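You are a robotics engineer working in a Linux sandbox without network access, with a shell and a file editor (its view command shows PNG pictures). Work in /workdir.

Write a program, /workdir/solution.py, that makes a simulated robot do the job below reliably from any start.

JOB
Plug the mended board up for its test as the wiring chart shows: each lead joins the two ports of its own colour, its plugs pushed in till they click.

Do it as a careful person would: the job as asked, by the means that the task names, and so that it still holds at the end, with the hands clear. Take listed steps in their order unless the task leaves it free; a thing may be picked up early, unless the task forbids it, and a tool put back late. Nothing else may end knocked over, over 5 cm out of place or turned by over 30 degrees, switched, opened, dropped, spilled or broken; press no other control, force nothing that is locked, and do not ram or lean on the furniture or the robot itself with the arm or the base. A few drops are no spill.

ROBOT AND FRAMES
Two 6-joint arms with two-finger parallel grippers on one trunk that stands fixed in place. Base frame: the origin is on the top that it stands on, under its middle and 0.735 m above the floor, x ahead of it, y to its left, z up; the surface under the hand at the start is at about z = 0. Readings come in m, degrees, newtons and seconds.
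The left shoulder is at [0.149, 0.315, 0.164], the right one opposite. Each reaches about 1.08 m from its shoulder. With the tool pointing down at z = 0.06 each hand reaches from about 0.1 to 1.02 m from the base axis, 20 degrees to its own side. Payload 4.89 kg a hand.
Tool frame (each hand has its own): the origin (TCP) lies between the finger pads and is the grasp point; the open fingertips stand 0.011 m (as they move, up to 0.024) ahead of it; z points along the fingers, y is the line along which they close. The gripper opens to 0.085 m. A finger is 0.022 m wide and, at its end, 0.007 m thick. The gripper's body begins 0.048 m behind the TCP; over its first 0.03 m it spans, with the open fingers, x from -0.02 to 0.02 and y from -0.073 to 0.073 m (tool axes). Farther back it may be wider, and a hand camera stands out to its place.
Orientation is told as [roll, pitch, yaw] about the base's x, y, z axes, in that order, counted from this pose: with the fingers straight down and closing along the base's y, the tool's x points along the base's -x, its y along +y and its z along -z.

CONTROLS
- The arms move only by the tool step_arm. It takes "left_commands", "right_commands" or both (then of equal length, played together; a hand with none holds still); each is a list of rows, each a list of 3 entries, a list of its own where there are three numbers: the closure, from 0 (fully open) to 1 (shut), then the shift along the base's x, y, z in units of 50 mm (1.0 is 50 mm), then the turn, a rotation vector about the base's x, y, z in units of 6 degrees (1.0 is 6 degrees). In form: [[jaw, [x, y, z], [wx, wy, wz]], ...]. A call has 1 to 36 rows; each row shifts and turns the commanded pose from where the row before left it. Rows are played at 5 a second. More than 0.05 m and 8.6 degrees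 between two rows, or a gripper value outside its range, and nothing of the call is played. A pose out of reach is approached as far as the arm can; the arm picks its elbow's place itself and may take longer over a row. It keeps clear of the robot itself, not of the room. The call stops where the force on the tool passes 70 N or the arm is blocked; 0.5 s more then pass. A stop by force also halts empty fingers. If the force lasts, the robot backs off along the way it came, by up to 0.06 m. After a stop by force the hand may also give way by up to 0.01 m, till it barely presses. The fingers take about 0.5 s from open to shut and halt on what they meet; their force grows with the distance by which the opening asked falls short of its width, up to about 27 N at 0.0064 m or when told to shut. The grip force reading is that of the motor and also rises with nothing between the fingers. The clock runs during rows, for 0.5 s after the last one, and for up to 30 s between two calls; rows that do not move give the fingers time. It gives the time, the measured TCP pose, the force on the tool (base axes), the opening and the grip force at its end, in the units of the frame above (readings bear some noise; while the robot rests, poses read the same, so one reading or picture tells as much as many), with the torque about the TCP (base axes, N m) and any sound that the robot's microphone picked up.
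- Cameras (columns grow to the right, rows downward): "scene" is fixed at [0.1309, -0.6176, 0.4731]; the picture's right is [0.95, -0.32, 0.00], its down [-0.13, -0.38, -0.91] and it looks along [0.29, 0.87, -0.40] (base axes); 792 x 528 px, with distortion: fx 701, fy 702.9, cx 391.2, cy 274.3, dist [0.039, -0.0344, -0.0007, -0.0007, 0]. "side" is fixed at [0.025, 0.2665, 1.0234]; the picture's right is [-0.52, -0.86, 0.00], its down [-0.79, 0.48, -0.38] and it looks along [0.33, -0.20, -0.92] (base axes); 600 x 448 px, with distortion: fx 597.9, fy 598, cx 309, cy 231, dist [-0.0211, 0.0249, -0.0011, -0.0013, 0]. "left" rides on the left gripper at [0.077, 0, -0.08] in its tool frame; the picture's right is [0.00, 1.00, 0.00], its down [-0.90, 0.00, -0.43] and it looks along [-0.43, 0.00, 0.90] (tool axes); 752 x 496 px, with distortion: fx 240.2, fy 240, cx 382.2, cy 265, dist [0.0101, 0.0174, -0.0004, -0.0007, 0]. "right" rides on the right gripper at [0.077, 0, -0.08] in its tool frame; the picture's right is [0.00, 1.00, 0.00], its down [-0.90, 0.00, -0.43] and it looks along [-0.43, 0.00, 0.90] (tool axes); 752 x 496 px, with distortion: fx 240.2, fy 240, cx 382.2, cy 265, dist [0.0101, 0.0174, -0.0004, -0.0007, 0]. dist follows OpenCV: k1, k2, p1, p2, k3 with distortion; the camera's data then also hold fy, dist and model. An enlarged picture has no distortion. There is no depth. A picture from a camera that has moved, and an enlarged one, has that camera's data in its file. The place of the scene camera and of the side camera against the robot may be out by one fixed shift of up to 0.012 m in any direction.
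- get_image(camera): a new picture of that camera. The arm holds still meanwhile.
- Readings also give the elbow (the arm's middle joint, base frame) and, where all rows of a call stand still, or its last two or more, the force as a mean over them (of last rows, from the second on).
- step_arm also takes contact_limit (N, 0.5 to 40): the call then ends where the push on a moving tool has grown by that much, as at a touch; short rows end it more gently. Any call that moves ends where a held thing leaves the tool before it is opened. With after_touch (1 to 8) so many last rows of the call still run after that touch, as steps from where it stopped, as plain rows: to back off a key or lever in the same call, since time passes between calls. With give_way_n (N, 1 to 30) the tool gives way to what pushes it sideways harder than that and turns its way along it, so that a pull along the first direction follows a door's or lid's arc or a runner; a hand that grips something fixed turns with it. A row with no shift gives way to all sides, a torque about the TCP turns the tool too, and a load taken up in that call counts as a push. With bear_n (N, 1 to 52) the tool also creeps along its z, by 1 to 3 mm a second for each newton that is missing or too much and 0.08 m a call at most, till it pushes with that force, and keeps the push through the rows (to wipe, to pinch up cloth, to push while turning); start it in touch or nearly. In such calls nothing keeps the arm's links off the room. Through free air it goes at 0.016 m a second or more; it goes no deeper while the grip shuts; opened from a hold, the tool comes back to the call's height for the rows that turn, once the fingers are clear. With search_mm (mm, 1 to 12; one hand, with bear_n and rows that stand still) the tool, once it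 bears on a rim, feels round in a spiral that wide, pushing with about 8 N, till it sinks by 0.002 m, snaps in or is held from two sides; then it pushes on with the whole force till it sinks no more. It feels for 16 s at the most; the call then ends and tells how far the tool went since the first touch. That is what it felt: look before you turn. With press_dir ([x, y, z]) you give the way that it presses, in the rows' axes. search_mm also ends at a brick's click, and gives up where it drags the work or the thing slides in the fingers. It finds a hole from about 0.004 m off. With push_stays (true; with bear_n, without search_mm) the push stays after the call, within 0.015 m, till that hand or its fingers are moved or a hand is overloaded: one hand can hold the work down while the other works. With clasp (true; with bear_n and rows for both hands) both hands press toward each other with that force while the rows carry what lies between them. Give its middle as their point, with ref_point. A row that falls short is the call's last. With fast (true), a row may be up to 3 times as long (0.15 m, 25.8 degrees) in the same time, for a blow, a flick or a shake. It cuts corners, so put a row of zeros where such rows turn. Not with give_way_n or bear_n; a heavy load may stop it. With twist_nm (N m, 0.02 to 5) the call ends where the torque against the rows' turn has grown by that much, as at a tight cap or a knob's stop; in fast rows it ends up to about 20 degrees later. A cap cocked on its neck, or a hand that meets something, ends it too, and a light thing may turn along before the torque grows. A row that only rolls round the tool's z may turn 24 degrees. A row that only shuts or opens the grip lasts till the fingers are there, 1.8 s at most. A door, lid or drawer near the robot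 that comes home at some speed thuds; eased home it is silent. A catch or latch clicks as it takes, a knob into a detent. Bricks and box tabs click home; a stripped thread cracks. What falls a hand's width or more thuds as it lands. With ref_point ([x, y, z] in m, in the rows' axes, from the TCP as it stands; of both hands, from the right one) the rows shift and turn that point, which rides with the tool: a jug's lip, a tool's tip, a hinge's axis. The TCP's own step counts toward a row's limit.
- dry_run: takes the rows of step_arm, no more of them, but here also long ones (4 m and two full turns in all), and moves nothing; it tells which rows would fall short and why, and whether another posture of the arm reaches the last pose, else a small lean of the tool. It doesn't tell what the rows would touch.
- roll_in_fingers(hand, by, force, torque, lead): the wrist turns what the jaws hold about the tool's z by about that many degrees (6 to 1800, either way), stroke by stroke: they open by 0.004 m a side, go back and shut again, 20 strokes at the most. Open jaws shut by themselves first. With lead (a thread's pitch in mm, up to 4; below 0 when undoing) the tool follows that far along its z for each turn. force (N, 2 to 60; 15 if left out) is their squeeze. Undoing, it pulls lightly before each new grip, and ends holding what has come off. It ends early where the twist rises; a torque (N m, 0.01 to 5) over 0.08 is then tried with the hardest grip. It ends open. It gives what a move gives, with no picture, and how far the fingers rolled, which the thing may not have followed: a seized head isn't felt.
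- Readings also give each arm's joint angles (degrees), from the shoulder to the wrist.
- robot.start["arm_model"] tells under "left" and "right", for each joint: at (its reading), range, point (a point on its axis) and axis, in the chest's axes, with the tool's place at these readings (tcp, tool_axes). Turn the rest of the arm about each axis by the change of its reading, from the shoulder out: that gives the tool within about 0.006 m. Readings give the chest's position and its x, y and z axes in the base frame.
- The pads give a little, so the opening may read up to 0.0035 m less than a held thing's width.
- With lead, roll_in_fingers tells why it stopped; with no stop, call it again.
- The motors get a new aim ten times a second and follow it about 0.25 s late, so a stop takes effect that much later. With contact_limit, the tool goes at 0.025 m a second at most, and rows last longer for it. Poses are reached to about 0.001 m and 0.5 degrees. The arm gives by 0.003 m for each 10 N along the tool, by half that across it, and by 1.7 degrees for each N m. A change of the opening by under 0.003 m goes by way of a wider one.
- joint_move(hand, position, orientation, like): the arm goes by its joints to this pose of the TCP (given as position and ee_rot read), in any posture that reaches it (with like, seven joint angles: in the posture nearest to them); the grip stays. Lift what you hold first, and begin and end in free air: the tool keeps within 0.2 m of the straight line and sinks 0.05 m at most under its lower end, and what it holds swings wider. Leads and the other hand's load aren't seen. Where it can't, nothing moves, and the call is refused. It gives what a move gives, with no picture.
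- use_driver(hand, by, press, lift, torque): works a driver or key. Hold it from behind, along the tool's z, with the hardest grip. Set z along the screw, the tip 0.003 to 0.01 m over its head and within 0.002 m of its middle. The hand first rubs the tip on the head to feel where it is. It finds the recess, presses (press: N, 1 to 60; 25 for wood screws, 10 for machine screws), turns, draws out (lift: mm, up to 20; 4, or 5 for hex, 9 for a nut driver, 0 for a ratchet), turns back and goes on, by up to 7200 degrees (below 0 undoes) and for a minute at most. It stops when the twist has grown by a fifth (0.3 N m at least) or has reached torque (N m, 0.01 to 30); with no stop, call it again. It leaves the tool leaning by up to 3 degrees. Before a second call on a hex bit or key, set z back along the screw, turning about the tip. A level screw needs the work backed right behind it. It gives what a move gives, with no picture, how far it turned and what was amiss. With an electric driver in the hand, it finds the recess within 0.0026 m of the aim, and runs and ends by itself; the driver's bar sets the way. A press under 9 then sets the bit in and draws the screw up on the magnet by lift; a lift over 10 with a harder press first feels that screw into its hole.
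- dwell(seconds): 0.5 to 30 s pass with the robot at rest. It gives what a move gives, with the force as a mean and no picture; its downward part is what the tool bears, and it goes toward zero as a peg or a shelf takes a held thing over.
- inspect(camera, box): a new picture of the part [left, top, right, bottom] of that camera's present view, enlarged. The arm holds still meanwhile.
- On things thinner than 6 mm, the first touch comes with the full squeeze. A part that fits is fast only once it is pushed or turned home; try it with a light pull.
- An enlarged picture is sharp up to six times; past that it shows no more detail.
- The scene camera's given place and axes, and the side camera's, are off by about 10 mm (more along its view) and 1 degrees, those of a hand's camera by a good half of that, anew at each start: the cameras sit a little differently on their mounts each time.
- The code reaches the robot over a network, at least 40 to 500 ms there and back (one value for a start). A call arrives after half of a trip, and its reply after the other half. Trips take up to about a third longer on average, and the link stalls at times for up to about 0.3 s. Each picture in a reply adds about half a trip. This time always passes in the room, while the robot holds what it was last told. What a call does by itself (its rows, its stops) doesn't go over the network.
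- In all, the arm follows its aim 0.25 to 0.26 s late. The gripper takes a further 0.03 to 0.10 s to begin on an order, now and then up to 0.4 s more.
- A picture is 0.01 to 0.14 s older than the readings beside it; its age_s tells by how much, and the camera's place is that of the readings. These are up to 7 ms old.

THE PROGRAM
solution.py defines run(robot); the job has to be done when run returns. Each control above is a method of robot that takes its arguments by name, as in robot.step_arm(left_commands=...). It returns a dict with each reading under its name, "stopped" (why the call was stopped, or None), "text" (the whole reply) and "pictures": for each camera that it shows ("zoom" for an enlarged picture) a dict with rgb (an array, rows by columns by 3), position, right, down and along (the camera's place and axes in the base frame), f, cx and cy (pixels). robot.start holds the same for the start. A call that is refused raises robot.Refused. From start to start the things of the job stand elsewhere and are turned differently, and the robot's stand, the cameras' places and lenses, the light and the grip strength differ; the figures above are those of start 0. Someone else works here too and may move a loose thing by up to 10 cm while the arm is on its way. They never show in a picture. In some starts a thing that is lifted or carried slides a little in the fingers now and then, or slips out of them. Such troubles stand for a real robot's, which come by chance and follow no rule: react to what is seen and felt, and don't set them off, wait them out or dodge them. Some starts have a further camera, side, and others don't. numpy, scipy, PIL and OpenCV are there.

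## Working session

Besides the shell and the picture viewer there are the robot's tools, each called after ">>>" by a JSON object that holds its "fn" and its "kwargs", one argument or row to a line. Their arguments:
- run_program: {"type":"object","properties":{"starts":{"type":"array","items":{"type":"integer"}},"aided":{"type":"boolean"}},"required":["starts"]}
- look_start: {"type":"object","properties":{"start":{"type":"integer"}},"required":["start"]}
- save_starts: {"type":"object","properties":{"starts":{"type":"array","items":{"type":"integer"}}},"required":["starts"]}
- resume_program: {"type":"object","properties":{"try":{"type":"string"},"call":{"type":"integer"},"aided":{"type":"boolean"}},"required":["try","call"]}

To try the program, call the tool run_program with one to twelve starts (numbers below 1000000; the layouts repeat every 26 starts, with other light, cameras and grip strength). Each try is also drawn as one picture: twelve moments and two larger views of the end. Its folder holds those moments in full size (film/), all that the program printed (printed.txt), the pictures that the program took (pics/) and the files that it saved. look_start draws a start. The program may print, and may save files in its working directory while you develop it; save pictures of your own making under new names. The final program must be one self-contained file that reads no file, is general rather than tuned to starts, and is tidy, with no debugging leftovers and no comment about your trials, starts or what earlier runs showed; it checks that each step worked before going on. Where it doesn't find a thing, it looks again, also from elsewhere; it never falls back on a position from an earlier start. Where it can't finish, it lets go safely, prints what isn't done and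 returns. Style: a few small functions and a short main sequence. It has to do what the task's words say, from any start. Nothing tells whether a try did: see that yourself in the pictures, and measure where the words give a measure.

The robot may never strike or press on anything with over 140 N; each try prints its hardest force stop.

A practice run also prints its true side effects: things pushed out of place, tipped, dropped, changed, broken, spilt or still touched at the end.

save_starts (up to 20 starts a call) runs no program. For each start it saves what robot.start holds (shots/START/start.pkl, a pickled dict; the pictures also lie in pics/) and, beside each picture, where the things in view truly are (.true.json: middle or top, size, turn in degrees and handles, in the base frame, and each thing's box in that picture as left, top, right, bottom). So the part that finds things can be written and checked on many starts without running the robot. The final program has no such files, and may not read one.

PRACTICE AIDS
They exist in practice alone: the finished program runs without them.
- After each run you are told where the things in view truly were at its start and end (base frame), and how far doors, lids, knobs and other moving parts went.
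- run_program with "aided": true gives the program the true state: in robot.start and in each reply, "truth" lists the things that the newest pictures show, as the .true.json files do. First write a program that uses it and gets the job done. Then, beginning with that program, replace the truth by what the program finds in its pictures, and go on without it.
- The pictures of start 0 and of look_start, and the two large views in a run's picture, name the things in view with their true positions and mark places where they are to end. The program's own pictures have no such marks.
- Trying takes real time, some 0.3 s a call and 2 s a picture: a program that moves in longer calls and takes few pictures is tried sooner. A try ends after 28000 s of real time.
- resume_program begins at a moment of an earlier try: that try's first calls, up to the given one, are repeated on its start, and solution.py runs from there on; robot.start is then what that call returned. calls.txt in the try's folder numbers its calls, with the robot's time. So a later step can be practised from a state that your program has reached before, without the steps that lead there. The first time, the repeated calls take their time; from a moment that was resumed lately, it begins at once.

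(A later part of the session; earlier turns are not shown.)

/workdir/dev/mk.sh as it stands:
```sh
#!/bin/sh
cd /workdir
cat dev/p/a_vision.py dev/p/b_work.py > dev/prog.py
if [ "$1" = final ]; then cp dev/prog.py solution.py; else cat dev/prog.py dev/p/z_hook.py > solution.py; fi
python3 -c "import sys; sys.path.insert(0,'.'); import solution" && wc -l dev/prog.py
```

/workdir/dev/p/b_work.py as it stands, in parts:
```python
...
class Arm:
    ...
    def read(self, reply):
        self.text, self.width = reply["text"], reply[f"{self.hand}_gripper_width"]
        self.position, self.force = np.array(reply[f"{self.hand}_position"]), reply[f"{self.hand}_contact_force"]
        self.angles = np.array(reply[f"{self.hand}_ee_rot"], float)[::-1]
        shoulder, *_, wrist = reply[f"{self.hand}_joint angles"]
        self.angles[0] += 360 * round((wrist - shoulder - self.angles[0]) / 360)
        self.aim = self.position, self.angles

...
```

```bash
cd /workdir; python3 dev/sum.py 046 | cut -c1-300; cp dev/p/b_work.py dev/p/b_work_v8.py; dev/mk.sh final; cp solution.py dev/solution_v8.py
awk 'length>120' solution.py | wc -l; python3 -m pyflakes solution.py 2>&1 | head; grep -nE "open\(|pickle|truth|import os|start [0-9]" solution.py
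python3 - <<'EOF'
import ast,collections,re
src=open('/workdir/solution.py').read(); t=ast.parse(src)
names=set()
for n in ast.walk(t):
    if isinstance(n,(ast.FunctionDef,ast.ClassDef)): names.add(n.name)
    if isinstance(n,ast.Name) and isinstance(n.ctx,ast.Store): names.add(n.id)
    if isinstance(n,ast.alias): names.add(n.asname or n.name)
    if isinstance(n,ast.Attribute) and isinstance(n.ctx,ast.Store): names.add(n.attr)
print([n for n in names if len(re.findall(r'\b'+re.escape(n)+r'\b',src))<2])
print(sorted(((n.end_lineno-n.lineno+1,n.name) for n in ast.walk(t) if isinstance(n,ast.FunctionDef)),reverse=True)[:8])
EOF
ls runs/046_start7828; head -5 runs/046_start7828/calls.txt | cut -c1-200
```

```text
046_start7808  b!stop b!stop r Y. Y. b(-32,0,20) R. R. G. G. B. B.++++++++
046_start7810  b b!stop Y. Y. R. R. G. G. B. B.++++++++
046_start7817  b b Y. Y. R. R. g G. G. B. B.++++++++
046_start7818  b b Y. Y. b R. R. G. G. B. B.++++++++
046_start7819  b Y. Y. R. R. g G. G. B. B(-3,0,27)[yaw-132].++++++++
046_start7823  b b Y. Y. R. R. g[lean25] G[lean25]<n10,p-24> G. B. B.++++++++
046_start7826  b b Y. Y. R. R. g[lean25] G[lean25]<n9,p-26> G. B. B.++++++++
046_start7827  b b r Y. Y. R. R. g[lean25] G. G. B. B.++++++++
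046_start7828  b b Y. Y. R. R. G. G. B. B.++++++++
046_start7831  b b!stop Y. Y. R. R. g G. G. B. B.++++++++
046_start7854  b b Y. Y. R. R. G. G. B. B.++++++++
046_start7880  b!stop b Y. Y. R. R. G. G. B. B(-5,0,27).++++++++
861 dev/prog.py
0
python3.13: No module named pyflakes
[]
[(33, 'held_pose'), (29, 'choose_grip'), (26, 'next_step'), (25, 'find_plugs'), (21, 'calibrate'), (17, 'survey'), (17, 'plug_in'), (16, 'find_board')]
calls.txt
film
film.png
log.txt
pics
ports.pkl
printed.txt
shots.pkl
solution.py
1 0.8 s step_arm
2 3.8 s step_arm
3 7.6 s step_arm
4 7.7 s get_image
5 10.8 s step_arm
```

>>> {"fn": "run_program", "kwargs": {
  "starts": [9100,9101,9102,9103,9104,9105,9106,9107,9108,9109,9110,9111]
}}

```text
start 9100: the program ran to its end; ended at 312 s after 211 calls; force stops 0; side effects: none; picture: runs/047_start9100/film.png
truly, at the start (base frame, m): blue lead middle [0.258, 0.0, 0.003]; blue plug middle [0.348, 0.046, 0.006], turned -78.0 degrees; blue plug middle [0.359, -0.005, 0.006], turned -78.0 degrees; green lead middle [0.154, 0.295, 0.003]; green plug middle [0.234, 0.358, 0.006], turned -67.0 degrees; green plug middle [0.254, 0.31, 0.006], turned -67.0 degrees; yellow lead middle [0.246, -0.086, 0.003]; yellow plug middle [0.341, -0.051, 0.006], turned -85.0 degrees; yellow plug middle [0.346, -0.103, 0.006], turned -85.0 degrees; red lead middle [0.218, 0.211, 0.003]; red plug middle [0.312, 0.249, 0.006], turned -83.0 degrees; red plug middle [0.319, 0.198, 0.006], turned -83.0 degrees; red scrap tray middle [0.32, 0.595, 0.014], turned -90.0 degrees; wiring chart middle [0.591, 0.166, 0.133], turned -90.0 degrees; new copper stator middle [0.41, 0.715, 0.019], turned -90.0 degrees; burnt stator middle [0.235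, 0.715, 0.019], turned -90.0 degrees
truly, at the end (base frame, m): blue lead middle [0.306, 0.333, 0.031]; blue plug middle [0.379, 0.236, 0.032], turned -90.0 degrees; blue plug middle [0.379, 0.425, 0.032], turned -90.0 degrees; green lead middle [0.286, 0.255, 0.016]; green plug middle [0.379, 0.32, 0.032], turned -90.0 degrees; green plug middle [0.379, 0.192, 0.032], turned -90.0 degrees; yellow lead middle [0.286, 0.084, 0.016]; yellow plug middle [0.379, 0.148, 0.032], turned -90.0 degrees; yellow plug middle [0.379, 0.02, 0.032], turned -90.0 degrees; red lead middle [0.306, 0.01, 0.029]; red plug middle [0.379, -0.085, 0.032], turned -90.0 degrees; red plug middle [0.379, 0.104, 0.032], turned -90.0 degrees; wiring chart middle [0.591, 0.166, 0.133], turned -90.0 degrees; power board leaflet middle [0.549, -0.49, 0.133], turned -90.0 degrees; white block capacitor middle [0.325, -0.32, 0.018], turned -90.0 degrees; finned heat sink middle [0.215, -0.305, 0.02], turned -90.0 degrees
All four leads are plugged in.

start 9101: the program ran to its end; ended at 412 s after 234 calls; force stops 0; side effects: none; picture: runs/047_start9101/film.png
truly, at the start (base frame, m): blue lead middle [0.271, 0.096, 0.003]; blue plug middle [0.367, 0.126, 0.006], turned -87.0 degrees; blue plug middle [0.37, 0.074, 0.006], turned -87.0 degrees; green lead middle [0.223, 0.346, 0.003]; green plug middle [0.298, 0.414, 0.006], turned -63.0 degrees; green plug middle [0.322, 0.368, 0.006], turned -62.0 degrees; yellow lead middle [0.301, -0.13, 0.003]; yellow plug middle [0.389, -0.081, 0.006], turned -76.0 degrees; yellow plug middle [0.402, -0.132, 0.006], turned -76.0 degrees; red lead middle [0.294, 0.212, 0.003]; red plug middle [0.394, 0.221, 0.006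], turned -99.0 degrees; red plug middle [0.386, 0.17, 0.006], turned -99.0 degrees; red scrap tray middle [0.37, 0.595, 0.014], turned -90.0 degrees; wiring chart middle [0.649, 0.153, 0.133], turned -90.0 degrees; burnt stator middle [0.285, 0.715, 0.019], turned -90.0 degrees; new copper stator middle [0.46, 0.715, 0.019], turned -90.0 degrees
truly, at the end (base frame, m): blue lead middle [0.359, 0.339, 0.031]; blue plug middle [0.429, 0.236, 0.032], turned -90.0 degrees; blue plug middle [0.429, 0.425, 0.032], turned -90.0 degrees; green lead middle [0.336, 0.256, 0.017]; green plug middle [0.429, 0.32, 0.032], turned -90.0 degrees; green plug middle [0.429, 0.192, 0.032], turned -90.0 degrees; yellow lead middle [0.336, 0.084, 0.016]; yellow plug middle [0.429, 0.148, 0.032], turned -90.0 degrees; yellow plug middle [0.429, 0.02, 0.032], turned -90.0 degrees; red lead middle [0.356, 0.01, 0.029]; red plug middle [0.429, -0.085, 0.032], turned -90.0 degrees; red plug middle [0.429, 0.104, 0.032], turned -89.0 degrees; wiring chart middle [0.649, 0.153, 0.133], turned -90.0 degrees; white block capacitor middle [0.375, -0.32, 0.018], turned -90.0 degrees; finned heat sink middle [0.265, -0.305, 0.02], turned -90.0 degrees; blue parts carrier middle [0.32, -0.285, 0.005], turned -90.0 degrees
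All four leads are plugged in.

start 9102: the program ran to its end; ended at 348 s after 203 calls; force stops 0; side effects: none; picture: runs/047_start9102/film.png
truly, at the start (base frame, m): blue lead middle [0.283, 0.191, 0.003]; blue plug middle [0.38, 0.22, 0.006], turned -88.0 degrees; blue plug middle [0.382, 0.168, 0.006], turned -88.0 degrees; green lead middle [0.268, 0.429, 0.003]; green plug middle [0.367, 0.412, 0.006], turned -115.0 degrees; green plug middle [0.345, 0.365, 0.006], turned -115.0 degrees; yellow lead middle [0.238, 0.05, 0.003]; yellow plug middle [0.339, 0.06, 0.006], turned -99.0 degrees; yellow plug middle [0.33, 0.009, 0.006], turned -99.0 degrees; red lead middle [0.25, 0.334, 0.003]; red plug middle [0.345, 0.302, 0.006], turned -124.0 degrees; red plug middle [0.317, 0.259, 0.006], turned -124.0 degrees; red scrap tray middle [0.37, 0.645, 0.014], turned -90.0 degrees; new copper stator middle [0.46, 0.765, 0.019], turned -90.0 degrees; blue relay middle [0.375, -0.2, 0.014], turned -90.0 degrees; wiring chart middle [0.646, 0.252, 0.133], turned -89.0 degrees
truly, at the end (base frame, m): blue lead middle [0.362, 0.395, 0.03]; blue plug middle [0.429, 0.286, 0.032], turned -90.0 degrees; blue plug middle [0.429, 0.475, 0.032], turned -90.0 degrees; green lead middle [0.336, 0.305, 0.016]; green plug middle [0.429, 0.37, 0.032], turned -90.0 degrees; green plug middle [0.429, 0.242, 0.032], turned -90.0 degrees; yellow lead middle [0.336, 0.135, 0.016]; yellow plug middle [0.429, 0.198, 0.032], turned -90.0 degrees; yellow plug middle [0.429, 0.07, 0.032], turned -90.0 degrees; red lead middle [0.356, 0.059, 0.029]; red plug middle [0.429, -0.035, 0.032], turned -90.0 degrees; red plug middle [0.429, 0.154, 0.032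], turned -90.0 degrees; wiring chart middle [0.646, 0.252, 0.133], turned -89.0 degrees; white block capacitor middle [0.375, -0.27, 0.018], turned -90.0 degrees; power board leaflet middle [0.599, -0.44, 0.133], turned -90.0 degrees; finned heat sink middle [0.265, -0.255, 0.02], turned -90.0 degrees
All four leads are plugged in.

start 9103: the program ran to its end; ended at 339 s after 203 calls; force stops 0; side effects: none; picture: runs/047_start9103/film.png
truly, at the start (base frame, m): blue lead middle [0.27, 0.128, 0.003]; blue plug middle [0.368, 0.168, 0.006], turned -94.0 degrees; blue plug middle [0.364, 0.116, 0.006], turned -94.0 degrees; green lead middle [0.259, 0.382, 0.003]; green plug middle [0.359, 0.397, 0.006], turned -96.0 degrees; green plug middle [0.353, 0.346, 0.006], turned -96.0 degrees; yellow lead middle [0.26, -0.111, 0.003]; yellow plug middle [0.331, -0.039, 0.006], turned -60.0 degrees; yellow plug middle [0.357, -0.084, 0.006], turned -60.0 degrees; red lead middle [0.207, 0.249, 0.003]; red plug middle [0.302, 0.212, 0.006], turned -126.0 degrees; red plug middle [0.271, 0.17, 0.006], turned -126.0 degrees; wiring chart middle [0.593, 0.17, 0.133], turned -90.0 degrees; red scrap tray middle [0.32, 0.595, 0.014], turned -90.0 degrees; new copper stator middle [0.41, 0.715, 0.019], turned -90.0 degrees; burnt stator middle [0.235, 0.715, 0.019], turned -90.0 degrees
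truly, at the end (base frame, m): blue lead middle [0.308, 0.337, 0.03]; blue plug middle [0.379, 0.236, 0.032], turned -90.0 degrees; blue plug middle [0.379, 0.425, 0.032], turned -90.0 degrees; green lead middle [0.286, 0.256, 0.017]; green plug middle [0.379, 0.32, 0.032], turned -90.0 degrees; green plug middle [0.379, 0.192, 0.032], turned -90.0 degrees; yellow lead middle [0.286, 0.084, 0.017]; yellow plug middle [0.379, 0.148, 0.032], turned -90.0 degrees; yellow plug middle [0.379, 0.02, 0.032], turned -90.0 degrees; red lead middle [0.306, 0.009, 0.031]; red plug middle [0.379, -0.085, 0.033], turned -90.0 degrees; red plug middle [0.379, 0.104, 0.032], turned -89.0 degrees; wiring chart middle [0.593, 0.17, 0.133], turned -90.0 degrees; power board leaflet middle [0.549, -0.49, 0.133], turned -90.0 degrees; white block capacitor middle [0.325, -0.32, 0.018], turned -90.0 degrees; blue relay middle [0.325, -0.25, 0.014], turned -90.0 degrees
All four leads are plugged in.

start 9104: the program ran to its end; ended at 331 s after 210 calls; force stops 0; side effects: none; picture: runs/047_start9104/film.png
truly, at the start (base frame, m): blue lead middle [0.268, 0.199, 0.003]; blue plug middle [0.369, 0.209, 0.006], turned -99.0 degrees; blue plug middle [0.36, 0.157, 0.006], turned -99.0 degrees; green lead middle [0.262, 0.368, 0.003]; green plug middle [0.334, 0.443, 0.006], turned -60.0 degrees; green plug middle [0.366, 0.378, 0.007], turned -68.0 degrees; yellow lead middle [0.263, -0.04, 0.003]; yellow plug middle [0.352, 0.008, 0.006], turned -77.0 degrees; yellow plug middle [0.364, -0.043, 0.006], turned -77.0 degrees; red lead middle [0.272, 0.359, 0.006]; red plug middle [0.365, 0.304, 0.006], turned -128.0 degrees; red plug middle [0.313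, 0.271, 0.006], turned -137.0 degrees; new copper stator middle [0.41, 0.715, 0.019], turned -90.0 degrees; red scrap tray middle [0.32, 0.595, 0.014], turned -90.0 degrees; wiring chart middle [0.6, 0.166, 0.133], turned -90.0 degrees; blower motor leaflet middle [0.584, 0.88, 0.133], turned -90.0 degrees
truly, at the end (base frame, m): blue lead middle [0.309, 0.338, 0.031]; blue plug middle [0.379, 0.236, 0.032], turned -90.0 degrees; blue plug middle [0.379, 0.425, 0.032], turned -90.0 degrees; green lead middle [0.286, 0.255, 0.017]; green plug middle [0.379, 0.32, 0.032], turned -90.0 degrees; green plug middle [0.379, 0.192, 0.032], turned -90.0 degrees; yellow lead middle [0.286, 0.083, 0.016]; yellow plug middle [0.379, 0.148, 0.032], turned -89.0 degrees; yellow plug middle [0.379, 0.02, 0.032], turned -90.0 degrees; red lead middle [0.304, 0.01, 0.03]; red plug middle [0.379, -0.085, 0.032], turned -90.0 degrees; red plug middle [0.379, 0.104, 0.032], turned -90.0 degrees; wiring chart middle [0.6, 0.166, 0.133], turned -90.0 degrees; white block capacitor middle [0.325, -0.32, 0.018], turned -90.0 degrees; power board leaflet middle [0.549, -0.49, 0.133], turned -90.0 degrees; blue relay middle [0.325, -0.25, 0.014], turned -90.0 degrees
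All four leads are plugged in.

start 9105: the program ran to its end; ended at 329 s after 218 calls; force stops 0; side effects: none; picture: runs/047_start9105/film.png
truly, at the start (base frame, m): blue lead middle [0.274, 0.069, 0.003]; blue plug middle [0.37, 0.112, 0.006], turned -78.0 degrees; blue plug middle [0.369, 0.064, 0.006], turned -74.0 degrees; green lead middle [0.234, 0.319, 0.004]; green plug middle [0.325, 0.352, 0.006], turned -86.0 degrees; green plug middle [0.336, 0.307, 0.006], turned -86.0 degrees; yellow lead middle [0.303, -0.022, 0.003]; yellow plug middle [0.401, -0.003, 0.006], turned -95.0 degrees; yellow plug middle [0.4, -0.052, 0.006], turned -95.0 degrees; red lead middle [0.291, 0.258, 0.003]; red plug middle [0.391, 0.259, 0.006], turned -106.0 degrees; red plug middle [0.38, 0.208, 0.006], turned -105.0 degrees; red scrap tray middle [0.37, 0.595, 0.014], turned -90.0 degrees; wiring chart middle [0.645, 0.166, 0.133], turned -88.0 degrees; new copper stator middle [0.46, 0.715, 0.019], turned -90.0 degrees; burnt stator middle [0.285, 0.715, 0.019], turned -90.0 degrees
truly, at the end (base frame, m): blue lead middle [0.36, 0.342, 0.031]; blue plug middle [0.429, 0.236, 0.032], turned -90.0 degrees; blue plug middle [0.429, 0.425, 0.032], turned -90.0 degrees; green lead middle [0.336, 0.256, 0.017]; green plug middle [0.429, 0.32, 0.032], turned -90.0 degrees; green plug middle [0.429, 0.192, 0.032], turned -90.0 degrees; yellow lead middle [0.336, 0.084, 0.016]; yellow plug middle [0.429, 0.148, 0.032], turned -90.0 degrees; yellow plug middle [0.429, 0.02, 0.032], turned -90.0 degrees; red lead middle [0.356, 0.01, 0.029]; red plug middle [0.429, -0.085, 0.032], turned -90.0 degrees; red plug middle [0.429, 0.104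, 0.032], turned -89.0 degrees; wiring chart middle [0.645, 0.166, 0.133], turned -88.0 degrees; white block capacitor middle [0.375, -0.32, 0.018], turned -90.0 degrees; finned heat sink middle [0.265, -0.305, 0.02], turned -90.0 degrees; blue parts carrier middle [0.32, -0.285, 0.005], turned -90.0 degrees
All four leads are plugged in.

start 9106: the program ran to its end; ended at 397 s after 219 calls; force stops 0; side effects: none; picture: runs/047_start9106/film.png
truly, at the start (base frame, m): blue lead middle [0.264, 0.053, 0.003]; blue plug middle [0.35, 0.106, 0.006], turned -73.0 degrees; blue plug middle [0.365, 0.056, 0.006], turned -73.0 degrees; green lead middle [0.263, 0.368, 0.003]; green plug middle [0.354, 0.409, 0.006], turned -80.0 degrees; green plug middle [0.364, 0.359, 0.006], turned -85.0 degrees; yellow lead middle [0.216, -0.066, 0.003]; yellow plug middle [0.309, -0.025, 0.006], turned -81.0 degrees; yellow plug middle [0.317, -0.076, 0.006], turned -81.0 degrees; red lead middle [0.193, 0.254, 0.003]; red plug middle [0.28, 0.294, 0.006], turned -82.0 degrees; red plug middle [0.297, 0.255, 0.006], turned -81.0 degrees; wiring chart middle [0.6, 0.162, 0.133], turned -89.0 degrees; new copper stator middle [0.41, 0.715, 0.019], turned -90.0 degrees; red scrap tray middle [0.32, 0.595, 0.014], turned -90.0 degrees; burnt stator middle [0.235, 0.715, 0.019], turned -90.0 degrees
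truly, at the end (base frame, m): blue lead middle [0.306, 0.334, 0.031]; blue plug middle [0.379, 0.236, 0.032], turned -90.0 degrees; blue plug middle [0.379, 0.425, 0.032], turned -90.0 degrees; green lead middle [0.286, 0.255, 0.016]; green plug middle [0.379, 0.32, 0.032], turned -90.0 degrees; green plug middle [0.379, 0.192, 0.032], turned -90.0 degrees; yellow lead middle [0.286, 0.084, 0.017]; yellow plug middle [0.379, 0.148, 0.033], turned -89.0 degrees; yellow plug middle [0.379, 0.02, 0.032], turned -90.0 degrees; red lead middle [0.306, 0.01, 0.029]; red plug middle [0.379, -0.085, 0.032], turned -90.0 degrees; red plug middle [0.379, 0.104, 0.032], turned -90.0 degrees; wiring chart middle [0.6, 0.162, 0.133], turned -89.0 degrees; white block capacitor middle [0.325, -0.32, 0.018], turned -90.0 degrees; power board leaflet middle [0.549, -0.49, 0.133], turned -90.0 degrees; blue relay middle [0.325, -0.25, 0.014], turned -90.0 degrees
All four leads are plugged in.

start 9107: the program ran to its end; ended at 363 s after 234 calls; force stops 0; side effects: none; picture: runs/047_start9107/film.png
truly, at the start (base frame, m): blue lead middle [0.267, 0.067, 0.003]; blue plug middle [0.368, 0.062, 0.006], turned -108.0 degrees; blue plug middle [0.352, 0.013, 0.006], turned -108.0 degrees; green lead middle [0.259, 0.382, 0.003]; green plug middle [0.333, 0.451, 0.006], turned -62.0 degrees; green plug middle [0.357, 0.404, 0.006], turned -62.0 degrees; yellow lead middle [0.174, -0.015, 0.003]; yellow plug middle [0.269, 0.019, 0.006], turned -85.0 degrees; yellow plug middle [0.273, -0.032, 0.006], turned -85.0 degrees; red lead middle [0.193, 0.19, 0.003]; red plug middle [0.274, 0.251, 0.006], turned -68.0 degrees; red plug middle [0.294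, 0.203, 0.006], turned -68.0 degrees; red scrap tray middle [0.32, 0.595, 0.014], turned -90.0 degrees; new copper stator middle [0.41, 0.715, 0.019], turned -90.0 degrees; wiring chart middle [0.593, 0.17, 0.133], turned -90.0 degrees; burnt stator middle [0.235, 0.715, 0.019], turned -90.0 degrees
truly, at the end (base frame, m): blue lead middle [0.306, 0.334, 0.032]; blue plug middle [0.379, 0.236, 0.032], turned -90.0 degrees; blue plug middle [0.379, 0.425, 0.032], turned -90.0 degrees; green lead middle [0.286, 0.256, 0.016]; green plug middle [0.379, 0.32, 0.032], turned -90.0 degrees; green plug middle [0.379, 0.192, 0.032], turned -90.0 degrees; yellow lead middle [0.286, 0.084, 0.016]; yellow plug middle [0.379, 0.148, 0.032], turned -90.0 degrees; yellow plug middle [0.379, 0.02, 0.032], turned -90.0 degrees; red lead middle [0.306, 0.01, 0.03]; red plug middle [0.379, -0.085, 0.032], turned -90.0 degrees; red plug middle [0.379, 0.104, 0.032], turned -90.0 degrees; wiring chart middle [0.593, 0.17, 0.133], turned -90.0 degrees; power board leaflet middle [0.549, -0.49, 0.133], turned -90.0 degrees; white block capacitor middle [0.325, -0.32, 0.018], turned -90.0 degrees; blue relay middle [0.325, -0.25, 0.014], turned -90.0 degrees
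All four leads are plugged in.

start 9108: the program ran to its end; ended at 375 s after 218 calls; force stops 0; side effects: none; picture: runs/047_start9108/film.png
truly, at the start (base frame, m): blue lead middle [0.215, 0.103, 0.003]; blue plug middle [0.313, 0.129, 0.006], turned -90.0 degrees; blue plug middle [0.313, 0.077, 0.006], turned -90.0 degrees; green lead middle [0.26, 0.441, 0.003]; green plug middle [0.361, 0.446, 0.006], turned -103.0 degrees; green plug middle [0.35, 0.395, 0.006], turned -103.0 degrees; yellow lead middle [0.196, -0.032, 0.003]; yellow plug middle [0.287, 0.013, 0.006], turned -78.0 degrees; yellow plug middle [0.297, -0.038, 0.006], turned -78.0 degrees; red lead middle [0.249, 0.198, 0.003]; red plug middle [0.346, 0.227, 0.006], turned -88.0 degrees; red plug middle [0.348, 0.175, 0.006], turned -88.0 degrees; wiring chart middle [0.598, 0.147, 0.133], turned -89.0 degrees; new copper stator middle [0.41, 0.715, 0.019], turned -90.0 degrees; red scrap tray middle [0.32, 0.595, 0.014], turned -90.0 degrees; blower motor leaflet middle [0.584, 0.88, 0.133], turned -90.0 degrees
truly, at the end (base frame, m): blue lead middle [0.306, 0.333, 0.032]; blue plug middle [0.379, 0.236, 0.032], turned -90.0 degrees; blue plug middle [0.379, 0.425, 0.033], turned -90.0 degrees; green lead middle [0.286, 0.255, 0.016]; green plug middle [0.379, 0.32, 0.032], turned -90.0 degrees; green plug middle [0.379, 0.192, 0.032], turned -90.0 degrees; yellow lead middle [0.286, 0.084, 0.016]; yellow plug middle [0.379, 0.148, 0.032], turned -89.0 degrees; yellow plug middle [0.379, 0.02, 0.032], turned -90.0 degrees; red lead middle [0.306, 0.01, 0.029]; red plug middle [0.379, -0.085, 0.032], turned -90.0 degrees; red plug middle [0.379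, 0.104, 0.032], turned -90.0 degrees; wiring chart middle [0.598, 0.147, 0.133], turned -89.0 degrees; white block capacitor middle [0.325, -0.32, 0.018], turned -90.0 degrees; power board leaflet middle [0.549, -0.49, 0.133], turned -90.0 degrees; finned heat sink middle [0.215, -0.305, 0.02], turned -90.0 degrees
All four leads are plugged in.

start 9109: the program ran to its end; ended at 366 s after 244 calls; force stops 0; side effects: none; picture: runs/047_start9109/film.png
truly, at the start (base frame, m): blue lead middle [0.249, 0.098, 0.003]; blue plug middle [0.338, 0.147, 0.006], turned -76.0 degrees; blue plug middle [0.35, 0.096, 0.006], turned -76.0 degrees; green lead middle [0.307, 0.468, 0.003]; green plug middle [0.405, 0.443, 0.006], turned -119.0 degrees; green plug middle [0.38, 0.398, 0.006], turned -119.0 degrees; yellow lead middle [0.246, -0.027, 0.003]; yellow plug middle [0.332, 0.026, 0.006], turned -74.0 degrees; yellow plug middle [0.347, -0.024, 0.006], turned -74.0 degrees; red lead middle [0.233, 0.204, 0.003]; red plug middle [0.314, 0.265, 0.006], turned -68.0 degrees; red plug middle [0.334, 0.217, 0.006], turned -68.0 degrees; wiring chart middle [0.642, 0.239, 0.133], turned -90.0 degrees; red scrap tray middle [0.37, 0.645, 0.014], turned -90.0 degrees; burnt stator middle [0.285, 0.765, 0.019], turned -90.0 degrees; new copper stator middle [0.46, 0.765, 0.019], turned -90.0 degrees
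truly, at the end (base frame, m): blue lead middle [0.358, 0.387, 0.031]; blue plug middle [0.429, 0.286, 0.032], turned -90.0 degrees; blue plug middle [0.429, 0.475, 0.032], turned -90.0 degrees; green lead middle [0.336, 0.306, 0.017]; green plug middle [0.429, 0.37, 0.032], turned -90.0 degrees; green plug middle [0.429, 0.242, 0.032], turned -90.0 degrees; yellow lead middle [0.336, 0.134, 0.016]; yellow plug middle [0.429, 0.198, 0.032], turned -90.0 degrees; yellow plug middle [0.429, 0.07, 0.032], turned -90.0 degrees; red lead middle [0.356, 0.06, 0.029]; red plug middle [0.429, -0.035, 0.032], turned -90.0 degrees; red plug middle [0.429, 0.154, 0.033], turned -89.0 degrees; wiring chart middle [0.642, 0.239, 0.133], turned -90.0 degrees; white block capacitor middle [0.375, -0.27, 0.018], turned -90.0 degrees; power board leaflet middle [0.599, -0.44, 0.133], turned -90.0 degrees; finned heat sink middle [0.265, -0.255, 0.02], turned -90.0 degrees
All four leads are plugged in.

start 9110: the program ran to its end; ended at 359 s after 221 calls; force stops 0; side effects: none; picture: runs/047_start9110/film.png
truly, at the start (base frame, m): blue lead middle [0.263, 0.126, 0.003]; blue plug middle [0.361, 0.152, 0.006], turned -90.0 degrees; blue plug middle [0.361, 0.1, 0.006], turned -90.0 degrees; green lead middle [0.246, 0.392, 0.003]; green plug middle [0.341, 0.424, 0.006], turned -87.0 degrees; green plug middle [0.344, 0.372, 0.006], turned -87.0 degrees; yellow lead middle [0.22, 0.013, 0.003]; yellow plug middle [0.321, 0.022, 0.006], turned -100.0 degrees; yellow plug middle [0.312, -0.029, 0.006], turned -100.0 degrees; red lead middle [0.227, 0.248, 0.003]; red plug middle [0.325, 0.223, 0.006], turned -119.0 degrees; red plug middle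 [0.3, 0.178, 0.006], turned -119.0 degrees; red scrap tray middle [0.32, 0.595, 0.014], turned -90.0 degrees; new copper stator middle [0.41, 0.715, 0.019], turned -90.0 degrees; burnt stator middle [0.235, 0.715, 0.019], turned -90.0 degrees; wiring chart middle [0.593, 0.17, 0.133], turned -90.0 degrees
truly, at the end (base frame, m): blue lead middle [0.308, 0.335, 0.03]; blue plug middle [0.379, 0.236, 0.032], turned -90.0 degrees; blue plug middle [0.379, 0.425, 0.032], turned -90.0 degrees; green lead middle [0.286, 0.255, 0.016]; green plug middle [0.379, 0.32, 0.032], turned -90.0 degrees; green plug middle [0.379, 0.192, 0.032], turned -90.0 degrees; yellow lead middle [0.286, 0.084, 0.017]; yellow plug middle [0.379, 0.148, 0.032], turned -89.0 degrees; yellow plug middle [0.379, 0.02, 0.032], turned -90.0 degrees; red lead middle [0.306, 0.01, 0.03]; red plug middle [0.379, -0.085, 0.033], turned -90.0 degrees; red plug middle [0.379, 0.104, 0.032], turned -89.0 degrees; wiring chart middle [0.593, 0.17, 0.133], turned -90.0 degrees; white block capacitor middle [0.325, -0.32, 0.018], turned -90.0 degrees; power board leaflet middle [0.549, -0.49, 0.133], turned -90.0 degrees; finned heat sink middle [0.215, -0.305, 0.02], turned -90.0 degrees
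All four leads are plugged in.

start 9111: the program ran to its end; ended at 475 s after 312 calls; force stops 0; side effects: none; picture: runs/047_start9111/film.png
truly, at the start (base frame, m): blue lead middle [0.247, 0.133, 0.003]; blue plug middle [0.347, 0.125, 0.006], turned -109.0 degrees; blue plug middle [0.33, 0.076, 0.006], turned -109.0 degrees; green lead middle [0.254, 0.462, 0.003]; green plug middle [0.355, 0.461, 0.006], turned -106.0 degrees; green plug middle [0.341, 0.411, 0.006], turned -106.0 degrees; yellow lead middle [0.125, 0.096, 0.003]; yellow plug middle [0.223, 0.07, 0.006], turned -120.0 degrees; yellow plug middle [0.196, 0.025, 0.006], turned -120.0 degrees; red lead middle [0.179, 0.255, 0.003]; red plug middle [0.28, 0.267, 0.006], turned -98.0 degrees; red plug middle [0.272, 0.216, 0.006], turned -98.0 degrees; wiring chart middle [0.596, 0.247, 0.133], turned -90.0 degrees; new copper stator middle [0.41, 0.765, 0.019], turned -90.0 degrees; red scrap tray middle [0.32, 0.645, 0.014], turned -90.0 degrees; blower motor leaflet middle [0.584, 0.93, 0.133], turned -90.0 degrees
truly, at the end (base frame, m): blue lead middle [0.305, 0.382, 0.031]; blue plug middle [0.379, 0.286, 0.032], turned -90.0 degrees; blue plug middle [0.379, 0.475, 0.032], turned -90.0 degrees; green lead middle [0.286, 0.306, 0.016]; green plug middle [0.379, 0.37, 0.032], turned -90.0 degrees; green plug middle [0.379, 0.242, 0.032], turned -90.0 degrees; yellow lead middle [0.287, 0.136, 0.015]; yellow plug middle [0.379, 0.198, 0.032], turned -90.0 degrees; yellow plug middle [0.379, 0.07, 0.032], turned -90.0 degrees; red lead middle [0.305, 0.06, 0.03]; red plug middle [0.379, -0.035, 0.032], turned -90.0 degrees; red plug middle [0.379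, 0.154, 0.032], turned -89.0 degrees; wiring chart middle [0.596, 0.247, 0.133], turned -90.0 degrees; power board leaflet middle [0.549, -0.44, 0.133], turned -90.0 degrees; white block capacitor middle [0.325, -0.27, 0.018], turned -90.0 degrees; finned heat sink middle [0.215, -0.255, 0.02], turned -90.0 degrees
All four leads are plugged in.
```

>>> {"fn": "run_program", "kwargs": {
  "starts": [9112,9113,9114,9115,9116,9117,9118]
}}

```text
start 9112: the program ran to its end; ended at 377 s after 218 calls; force stops 0; side effects: none; picture: runs/048_start9112/film.png
truly, at the start (base frame, m): blue lead middle [0.25, 0.039, 0.003]; blue plug middle [0.342, 0.082, 0.006], turned -80.0 degrees; blue plug middle [0.351, 0.031, 0.006], turned -80.0 degrees; green lead middle [0.253, 0.339, 0.003]; green plug middle [0.35, 0.365, 0.006], turned -90.0 degrees; green plug middle [0.35, 0.313, 0.006], turned -90.0 degrees; yellow lead middle [0.245, -0.044, 0.003]; yellow plug middle [0.345, -0.053, 0.006], turned -110.0 degrees; yellow plug middle [0.327, -0.102, 0.006], turned -110.0 degrees; red lead middle [0.256, 0.154, 0.003]; red plug middle [0.333, 0.22, 0.006], turned -65.0 degrees; red plug middle [0.356, 0.173, 0.006], turned -65.0 degrees; wiring chart middle [0.589, 0.16, 0.133], turned -90.0 degrees; new copper stator middle [0.41, 0.715, 0.019], turned -90.0 degrees; red scrap tray middle [0.32, 0.595, 0.014], turned -90.0 degrees; blower motor leaflet middle [0.584, 0.88, 0.133], turned -90.0 degrees
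truly, at the end (base frame, m): blue lead middle [0.306, 0.333, 0.031]; blue plug middle [0.379, 0.236, 0.032], turned -90.0 degrees; blue plug middle [0.379, 0.425, 0.032], turned -90.0 degrees; green lead middle [0.286, 0.255, 0.016]; green plug middle [0.379, 0.32, 0.032], turned -90.0 degrees; green plug middle [0.379, 0.192, 0.032], turned -90.0 degrees; yellow lead middle [0.286, 0.084, 0.016]; yellow plug middle [0.379, 0.148, 0.032], turned -90.0 degrees; yellow plug middle [0.379, 0.02, 0.032], turned -90.0 degrees; red lead middle [0.306, 0.01, 0.03]; red plug middle [0.379, -0.085, 0.033], turned -90.0 degrees; red plug middle [0.379, 0.104, 0.032], turned -90.0 degrees; wiring chart middle [0.589, 0.16, 0.133], turned -90.0 degrees; power board leaflet middle [0.549, -0.49, 0.133], turned -90.0 degrees; white block capacitor middle [0.325, -0.32, 0.018], turned -90.0 degrees; finned heat sink middle [0.215, -0.305, 0.02], turned -90.0 degrees
All four leads are plugged in.

start 9113: the program ran to its end; ended at 364 s after 203 calls; force stops 0; side effects: none; picture: runs/048_start9113/film.png
truly, at the start (base frame, m): blue lead middle [0.236, 0.136, 0.003]; blue plug middle [0.336, 0.141, 0.006], turned -102.0 degrees; blue plug middle [0.326, 0.09, 0.006], turned -102.0 degrees; green lead middle [0.242, 0.387, 0.003]; green plug middle [0.337, 0.421, 0.006], turned -86.0 degrees; green plug middle [0.341, 0.369, 0.006], turned -86.0 degrees; yellow lead middle [0.251, -0.017, 0.003]; yellow plug middle [0.35, 0.006, 0.006], turned -92.0 degrees; yellow plug middle [0.348, -0.046, 0.006], turned -92.0 degrees; red lead middle [0.281, 0.279, 0.003]; red plug middle [0.375, 0.316, 0.006], turned -83.0 degrees; red plug middle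 [0.381, 0.265, 0.006], turned -83.0 degrees; wiring chart middle [0.646, 0.156, 0.133], turned -89.0 degrees; red scrap tray middle [0.37, 0.595, 0.014], turned -90.0 degrees; new copper stator middle [0.46, 0.715, 0.019], turned -90.0 degrees; burnt stator middle [0.285, 0.715, 0.019], turned -90.0 degrees
truly, at the end (base frame, m): blue lead middle [0.358, 0.339, 0.031]; blue plug middle [0.429, 0.236, 0.032], turned -90.0 degrees; blue plug middle [0.429, 0.425, 0.032], turned -90.0 degrees; green lead middle [0.336, 0.256, 0.016]; green plug middle [0.429, 0.32, 0.032], turned -90.0 degrees; green plug middle [0.429, 0.192, 0.032], turned -90.0 degrees; yellow lead middle [0.336, 0.084, 0.016]; yellow plug middle [0.429, 0.148, 0.032], turned -90.0 degrees; yellow plug middle [0.429, 0.02, 0.032], turned -90.0 degrees; red lead middle [0.356, 0.011, 0.03]; red plug middle [0.429, -0.085, 0.032], turned -90.0 degrees; red plug middle [0.429, 0.104, 0.032], turned -90.0 degrees; wiring chart middle [0.646, 0.156, 0.133], turned -89.0 degrees; white block capacitor middle [0.375, -0.32, 0.018], turned -90.0 degrees; finned heat sink middle [0.265, -0.305, 0.02], turned -90.0 degrees; blue parts carrier middle [0.32, -0.285, 0.005], turned -90.0 degrees
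All four leads are plugged in.

start 9114: the program ran to its end; ended at 542 s after 317 calls; force stops 0; side effects: none; picture: runs/048_start9114/film.png
truly, at the start (base frame, m): blue lead middle [0.207, 0.002, 0.004]; blue plug middle [0.271, 0.071, 0.006], turned -62.0 degrees; blue plug middle [0.313, 0.03, 0.006], turned -68.0 degrees; green lead middle [0.25, 0.407, 0.003]; green plug middle [0.342, 0.448, 0.006], turned -81.0 degrees; green plug middle [0.35, 0.397, 0.006], turned -81.0 degrees; yellow lead middle [0.181, -0.026, 0.003]; yellow plug middle [0.283, -0.036, 0.007], turned -108.0 degrees; yellow plug middle [0.264, -0.083, 0.006], turned -110.0 degrees; red lead middle [0.193, 0.267, 0.003]; red plug middle [0.294, 0.277, 0.006], turned -99.0 degrees; red plug middle [0.285, 0.226, 0.006], turned -99.0 degrees; red scrap tray middle [0.32, 0.595, 0.014], turned -90.0 degrees; wiring chart middle [0.593, 0.17, 0.133], turned -90.0 degrees; new copper stator middle [0.41, 0.715, 0.019], turned -90.0 degrees; burnt stator middle [0.235, 0.715, 0.019], turned -90.0 degrees
truly, at the end (base frame, m): blue lead middle [0.315, 0.337, 0.021]; blue plug middle [0.379, 0.425, 0.032], turned -90.0 degrees; blue plug middle [0.379, 0.236, 0.032], turned -90.0 degrees; green lead middle [0.286, 0.257, 0.016]; green plug middle [0.379, 0.32, 0.032], turned -90.0 degrees; green plug middle [0.379, 0.192, 0.032], turned -90.0 degrees; yellow lead middle [0.287, 0.084, 0.014]; yellow plug middle [0.379, 0.148, 0.032], turned -90.0 degrees; yellow plug middle [0.379, 0.02, 0.032], turned -90.0 degrees; red lead middle [0.306, 0.01, 0.029]; red plug middle [0.379, -0.085, 0.032], turned -90.0 degrees; red plug middle [0.379, 0.104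, 0.032], turned -90.0 degrees; wiring chart middle [0.593, 0.17, 0.133], turned -90.0 degrees; white block capacitor middle [0.325, -0.32, 0.018], turned -90.0 degrees; power board leaflet middle [0.549, -0.49, 0.133], turned -90.0 degrees; finned heat sink middle [0.215, -0.305, 0.02], turned -90.0 degrees
All four leads are plugged in.

start 9115: the program ran to its end; ended at 376 s after 219 calls; force stops 0; side effects: none; picture: runs/048_start9115/film.png
truly, at the start (base frame, m): blue lead middle [0.235, 0.053, 0.003]; blue plug middle [0.309, 0.122, 0.006], turned -61.0 degrees; blue plug middle [0.334, 0.077, 0.006], turned -61.0 degrees; green lead middle [0.229, 0.287, 0.003]; green plug middle [0.31, 0.348, 0.006], turned -67.0 degrees; green plug middle [0.329, 0.299, 0.006], turned -69.0 degrees; yellow lead middle [0.183, -0.037, 0.003]; yellow plug middle [0.281, -0.011, 0.006], turned -90.0 degrees; yellow plug middle [0.281, -0.063, 0.006], turned -90.0 degrees; red lead middle [0.257, 0.215, 0.003]; red plug middle [0.35, 0.254, 0.006], turned -84.0 degrees; red plug middle [0.358, 0.203, 0.006], turned -82.0 degrees; new copper stator middle [0.41, 0.715, 0.019], turned -90.0 degrees; wiring chart middle [0.6, 0.162, 0.133], turned -91.0 degrees; red scrap tray middle [0.32, 0.595, 0.014], turned -90.0 degrees; blower motor leaflet middle [0.584, 0.88, 0.133], turned -90.0 degrees
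truly, at the end (base frame, m): blue lead middle [0.306, 0.333, 0.031]; blue plug middle [0.379, 0.236, 0.032], turned -90.0 degrees; blue plug middle [0.379, 0.425, 0.032], turned -90.0 degrees; green lead middle [0.286, 0.255, 0.016]; green plug middle [0.379, 0.32, 0.032], turned -90.0 degrees; green plug middle [0.379, 0.192, 0.032], turned -90.0 degrees; yellow lead middle [0.286, 0.084, 0.017]; yellow plug middle [0.379, 0.148, 0.032], turned -90.0 degrees; yellow plug middle [0.379, 0.02, 0.032], turned -90.0 degrees; red lead middle [0.306, 0.01, 0.03]; red plug middle [0.379, -0.085, 0.032], turned -90.0 degrees; red plug middle [0.379, 0.104, 0.032], turned -89.0 degrees; wiring chart middle [0.6, 0.162, 0.133], turned -91.0 degrees; power board leaflet middle [0.549, -0.49, 0.133], turned -90.0 degrees; white block capacitor middle [0.325, -0.32, 0.018], turned -90.0 degrees; finned heat sink middle [0.215, -0.305, 0.02], turned -90.0 degrees
All four leads are plugged in.

start 9116: the program ran to its end; ended at 351 s after 209 calls; force stops 0; side effects: none; picture: runs/048_start9116/film.png
truly, at the start (base frame, m): blue lead middle [0.279, 0.165, 0.003]; blue plug middle [0.379, 0.177, 0.006], turned -98.0 degrees; blue plug middle [0.372, 0.126, 0.006], turned -98.0 degrees; green lead middle [0.216, 0.324, 0.004]; green plug middle [0.283, 0.4, 0.006], turned -58.0 degrees; green plug middle [0.311, 0.355, 0.006], turned -56.0 degrees; yellow lead middle [0.314, -0.076, 0.003]; yellow plug middle [0.391, -0.011, 0.006], turned -65.0 degrees; yellow plug middle [0.413, -0.059, 0.006], turned -65.0 degrees; red lead middle [0.262, 0.308, 0.003]; red plug middle [0.361, 0.285, 0.006], turned -119.0 degrees; red plug middle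 [0.336, 0.239, 0.006], turned -117.0 degrees; wiring chart middle [0.645, 0.187, 0.133], turned -89.0 degrees; red scrap tray middle [0.37, 0.595, 0.014], turned -90.0 degrees; new copper stator middle [0.46, 0.715, 0.019], turned -90.0 degrees; burnt stator middle [0.285, 0.715, 0.019], turned -90.0 degrees
truly, at the end (base frame, m): blue lead middle [0.363, 0.347, 0.029]; blue plug middle [0.429, 0.236, 0.032], turned -90.0 degrees; blue plug middle [0.429, 0.425, 0.032], turned -90.0 degrees; green lead middle [0.336, 0.255, 0.017]; green plug middle [0.429, 0.32, 0.032], turned -90.0 degrees; green plug middle [0.429, 0.192, 0.032], turned -90.0 degrees; yellow lead middle [0.336, 0.084, 0.016]; yellow plug middle [0.429, 0.148, 0.032], turned -89.0 degrees; yellow plug middle [0.429, 0.02, 0.032], turned -90.0 degrees; red lead middle [0.355, 0.01, 0.029]; red plug middle [0.429, -0.085, 0.032], turned -90.0 degrees; red plug middle [0.429, 0.104, 0.032], turned -90.0 degrees; wiring chart middle [0.645, 0.187, 0.133], turned -89.0 degrees; white block capacitor middle [0.375, -0.32, 0.018], turned -90.0 degrees; finned heat sink middle [0.265, -0.305, 0.02], turned -90.0 degrees; blue parts carrier middle [0.32, -0.285, 0.005], turned -90.0 degrees
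All four leads are plugged in.

start 9117: the program ran to its end; ended at 432 s after 218 calls; force stops 0; side effects: none; picture: runs/048_start9117/film.png
truly, at the start (base frame, m): blue lead middle [0.223, 0.207, 0.003]; blue plug middle [0.324, 0.203, 0.006], turned -107.0 degrees; blue plug middle [0.309, 0.153, 0.006], turned -107.0 degrees; green lead middle [0.253, 0.381, 0.003]; green plug middle [0.329, 0.447, 0.006], turned -64.0 degrees; green plug middle [0.352, 0.401, 0.006], turned -64.0 degrees; yellow lead middle [0.294, 0.03, 0.003]; yellow plug middle [0.382, 0.08, 0.006], turned -75.0 degrees; yellow plug middle [0.395, 0.03, 0.006], turned -75.0 degrees; red lead middle [0.294, 0.291, 0.003]; red plug middle [0.379, 0.345, 0.006], turned -73.0 degrees; red plug middle [0.395, 0.295, 0.006], turned -73.0 degrees; red scrap tray middle [0.37, 0.645, 0.014], turned -90.0 degrees; new copper stator middle [0.46, 0.765, 0.019], turned -90.0 degrees; blue relay middle [0.375, -0.2, 0.014], turned -90.0 degrees; round buzzer middle [0.32, -0.2, 0.011], turned -90.0 degrees
truly, at the end (base frame, m): blue lead middle [0.359, 0.391, 0.031]; blue plug middle [0.429, 0.286, 0.032], turned -90.0 degrees; blue plug middle [0.429, 0.475, 0.032], turned -90.0 degrees; green lead middle [0.336, 0.306, 0.017]; green plug middle [0.429, 0.37, 0.032], turned -90.0 degrees; green plug middle [0.429, 0.242, 0.032], turned -90.0 degrees; yellow lead middle [0.336, 0.134, 0.016]; yellow plug middle [0.429, 0.198, 0.032], turned -90.0 degrees; yellow plug middle [0.429, 0.07, 0.032], turned -90.0 degrees; red lead middle [0.356, 0.06, 0.028]; red plug middle [0.429, -0.035, 0.032], turned -90.0 degrees; red plug middle [0.429, 0.154, 0.032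], turned -90.0 degrees; wiring chart middle [0.646, 0.248, 0.133], turned -90.0 degrees; white block capacitor middle [0.375, -0.27, 0.018], turned -90.0 degrees; power board leaflet middle [0.599, -0.44, 0.133], turned -90.0 degrees; finned heat sink middle [0.265, -0.255, 0.02], turned -90.0 degrees
All four leads are plugged in.

start 9118: the program ran to its end; ended at 377 s after 220 calls; force stops 0; side effects: none; picture: runs/048_start9118/film.png
truly, at the start (base frame, m): blue lead middle [0.284, 0.112, 0.003]; blue plug middle [0.38, 0.142, 0.006], turned -88.0 degrees; blue plug middle [0.382, 0.09, 0.006], turned -88.0 degrees; green lead middle [0.252, 0.382, 0.003]; green plug middle [0.351, 0.362, 0.006], turned -116.0 degrees; green plug middle [0.328, 0.315, 0.006], turned -116.0 degrees; yellow lead middle [0.187, -0.036, 0.003]; yellow plug middle [0.28, 0.004, 0.006], turned -82.0 degrees; yellow plug middle [0.288, -0.048, 0.006], turned -82.0 degrees; red lead middle [0.305, 0.227, 0.003]; red plug middle [0.402, 0.254, 0.006], turned -90.0 degrees; red plug middle [0.403, 0.202, 0.006], turned -90.0 degrees; wiring chart middle [0.64, 0.144, 0.133], turned -90.0 degrees; red scrap tray middle [0.37, 0.595, 0.014], turned -90.0 degrees; burnt stator middle [0.285, 0.715, 0.019], turned -90.0 degrees; blue relay middle [0.375, -0.25, 0.014], turned -90.0 degrees
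truly, at the end (base frame, m): blue lead middle [0.362, 0.346, 0.03]; blue plug middle [0.429, 0.236, 0.032], turned -90.0 degrees; blue plug middle [0.429, 0.425, 0.032], turned -90.0 degrees; green lead middle [0.336, 0.256, 0.017]; green plug middle [0.429, 0.32, 0.032], turned -90.0 degrees; green plug middle [0.429, 0.192, 0.032], turned -90.0 degrees; yellow lead middle [0.336, 0.084, 0.016]; yellow plug middle [0.429, 0.148, 0.032], turned -89.0 degrees; yellow plug middle [0.429, 0.02, 0.032], turned -90.0 degrees; red lead middle [0.356, 0.01, 0.029]; red plug middle [0.429, -0.085, 0.032], turned -90.0 degrees; red plug middle [0.429, 0.104, 0.032], turned -90.0 degrees; wiring chart middle [0.64, 0.144, 0.133], turned -90.0 degrees; white block capacitor middle [0.375, -0.32, 0.018], turned -90.0 degrees; finned heat sink middle [0.265, -0.305, 0.02], turned -90.0 degrees; blue parts carrier middle [0.32, -0.285, 0.005], turned -90.0 degrees
All four leads are plugged in.
```

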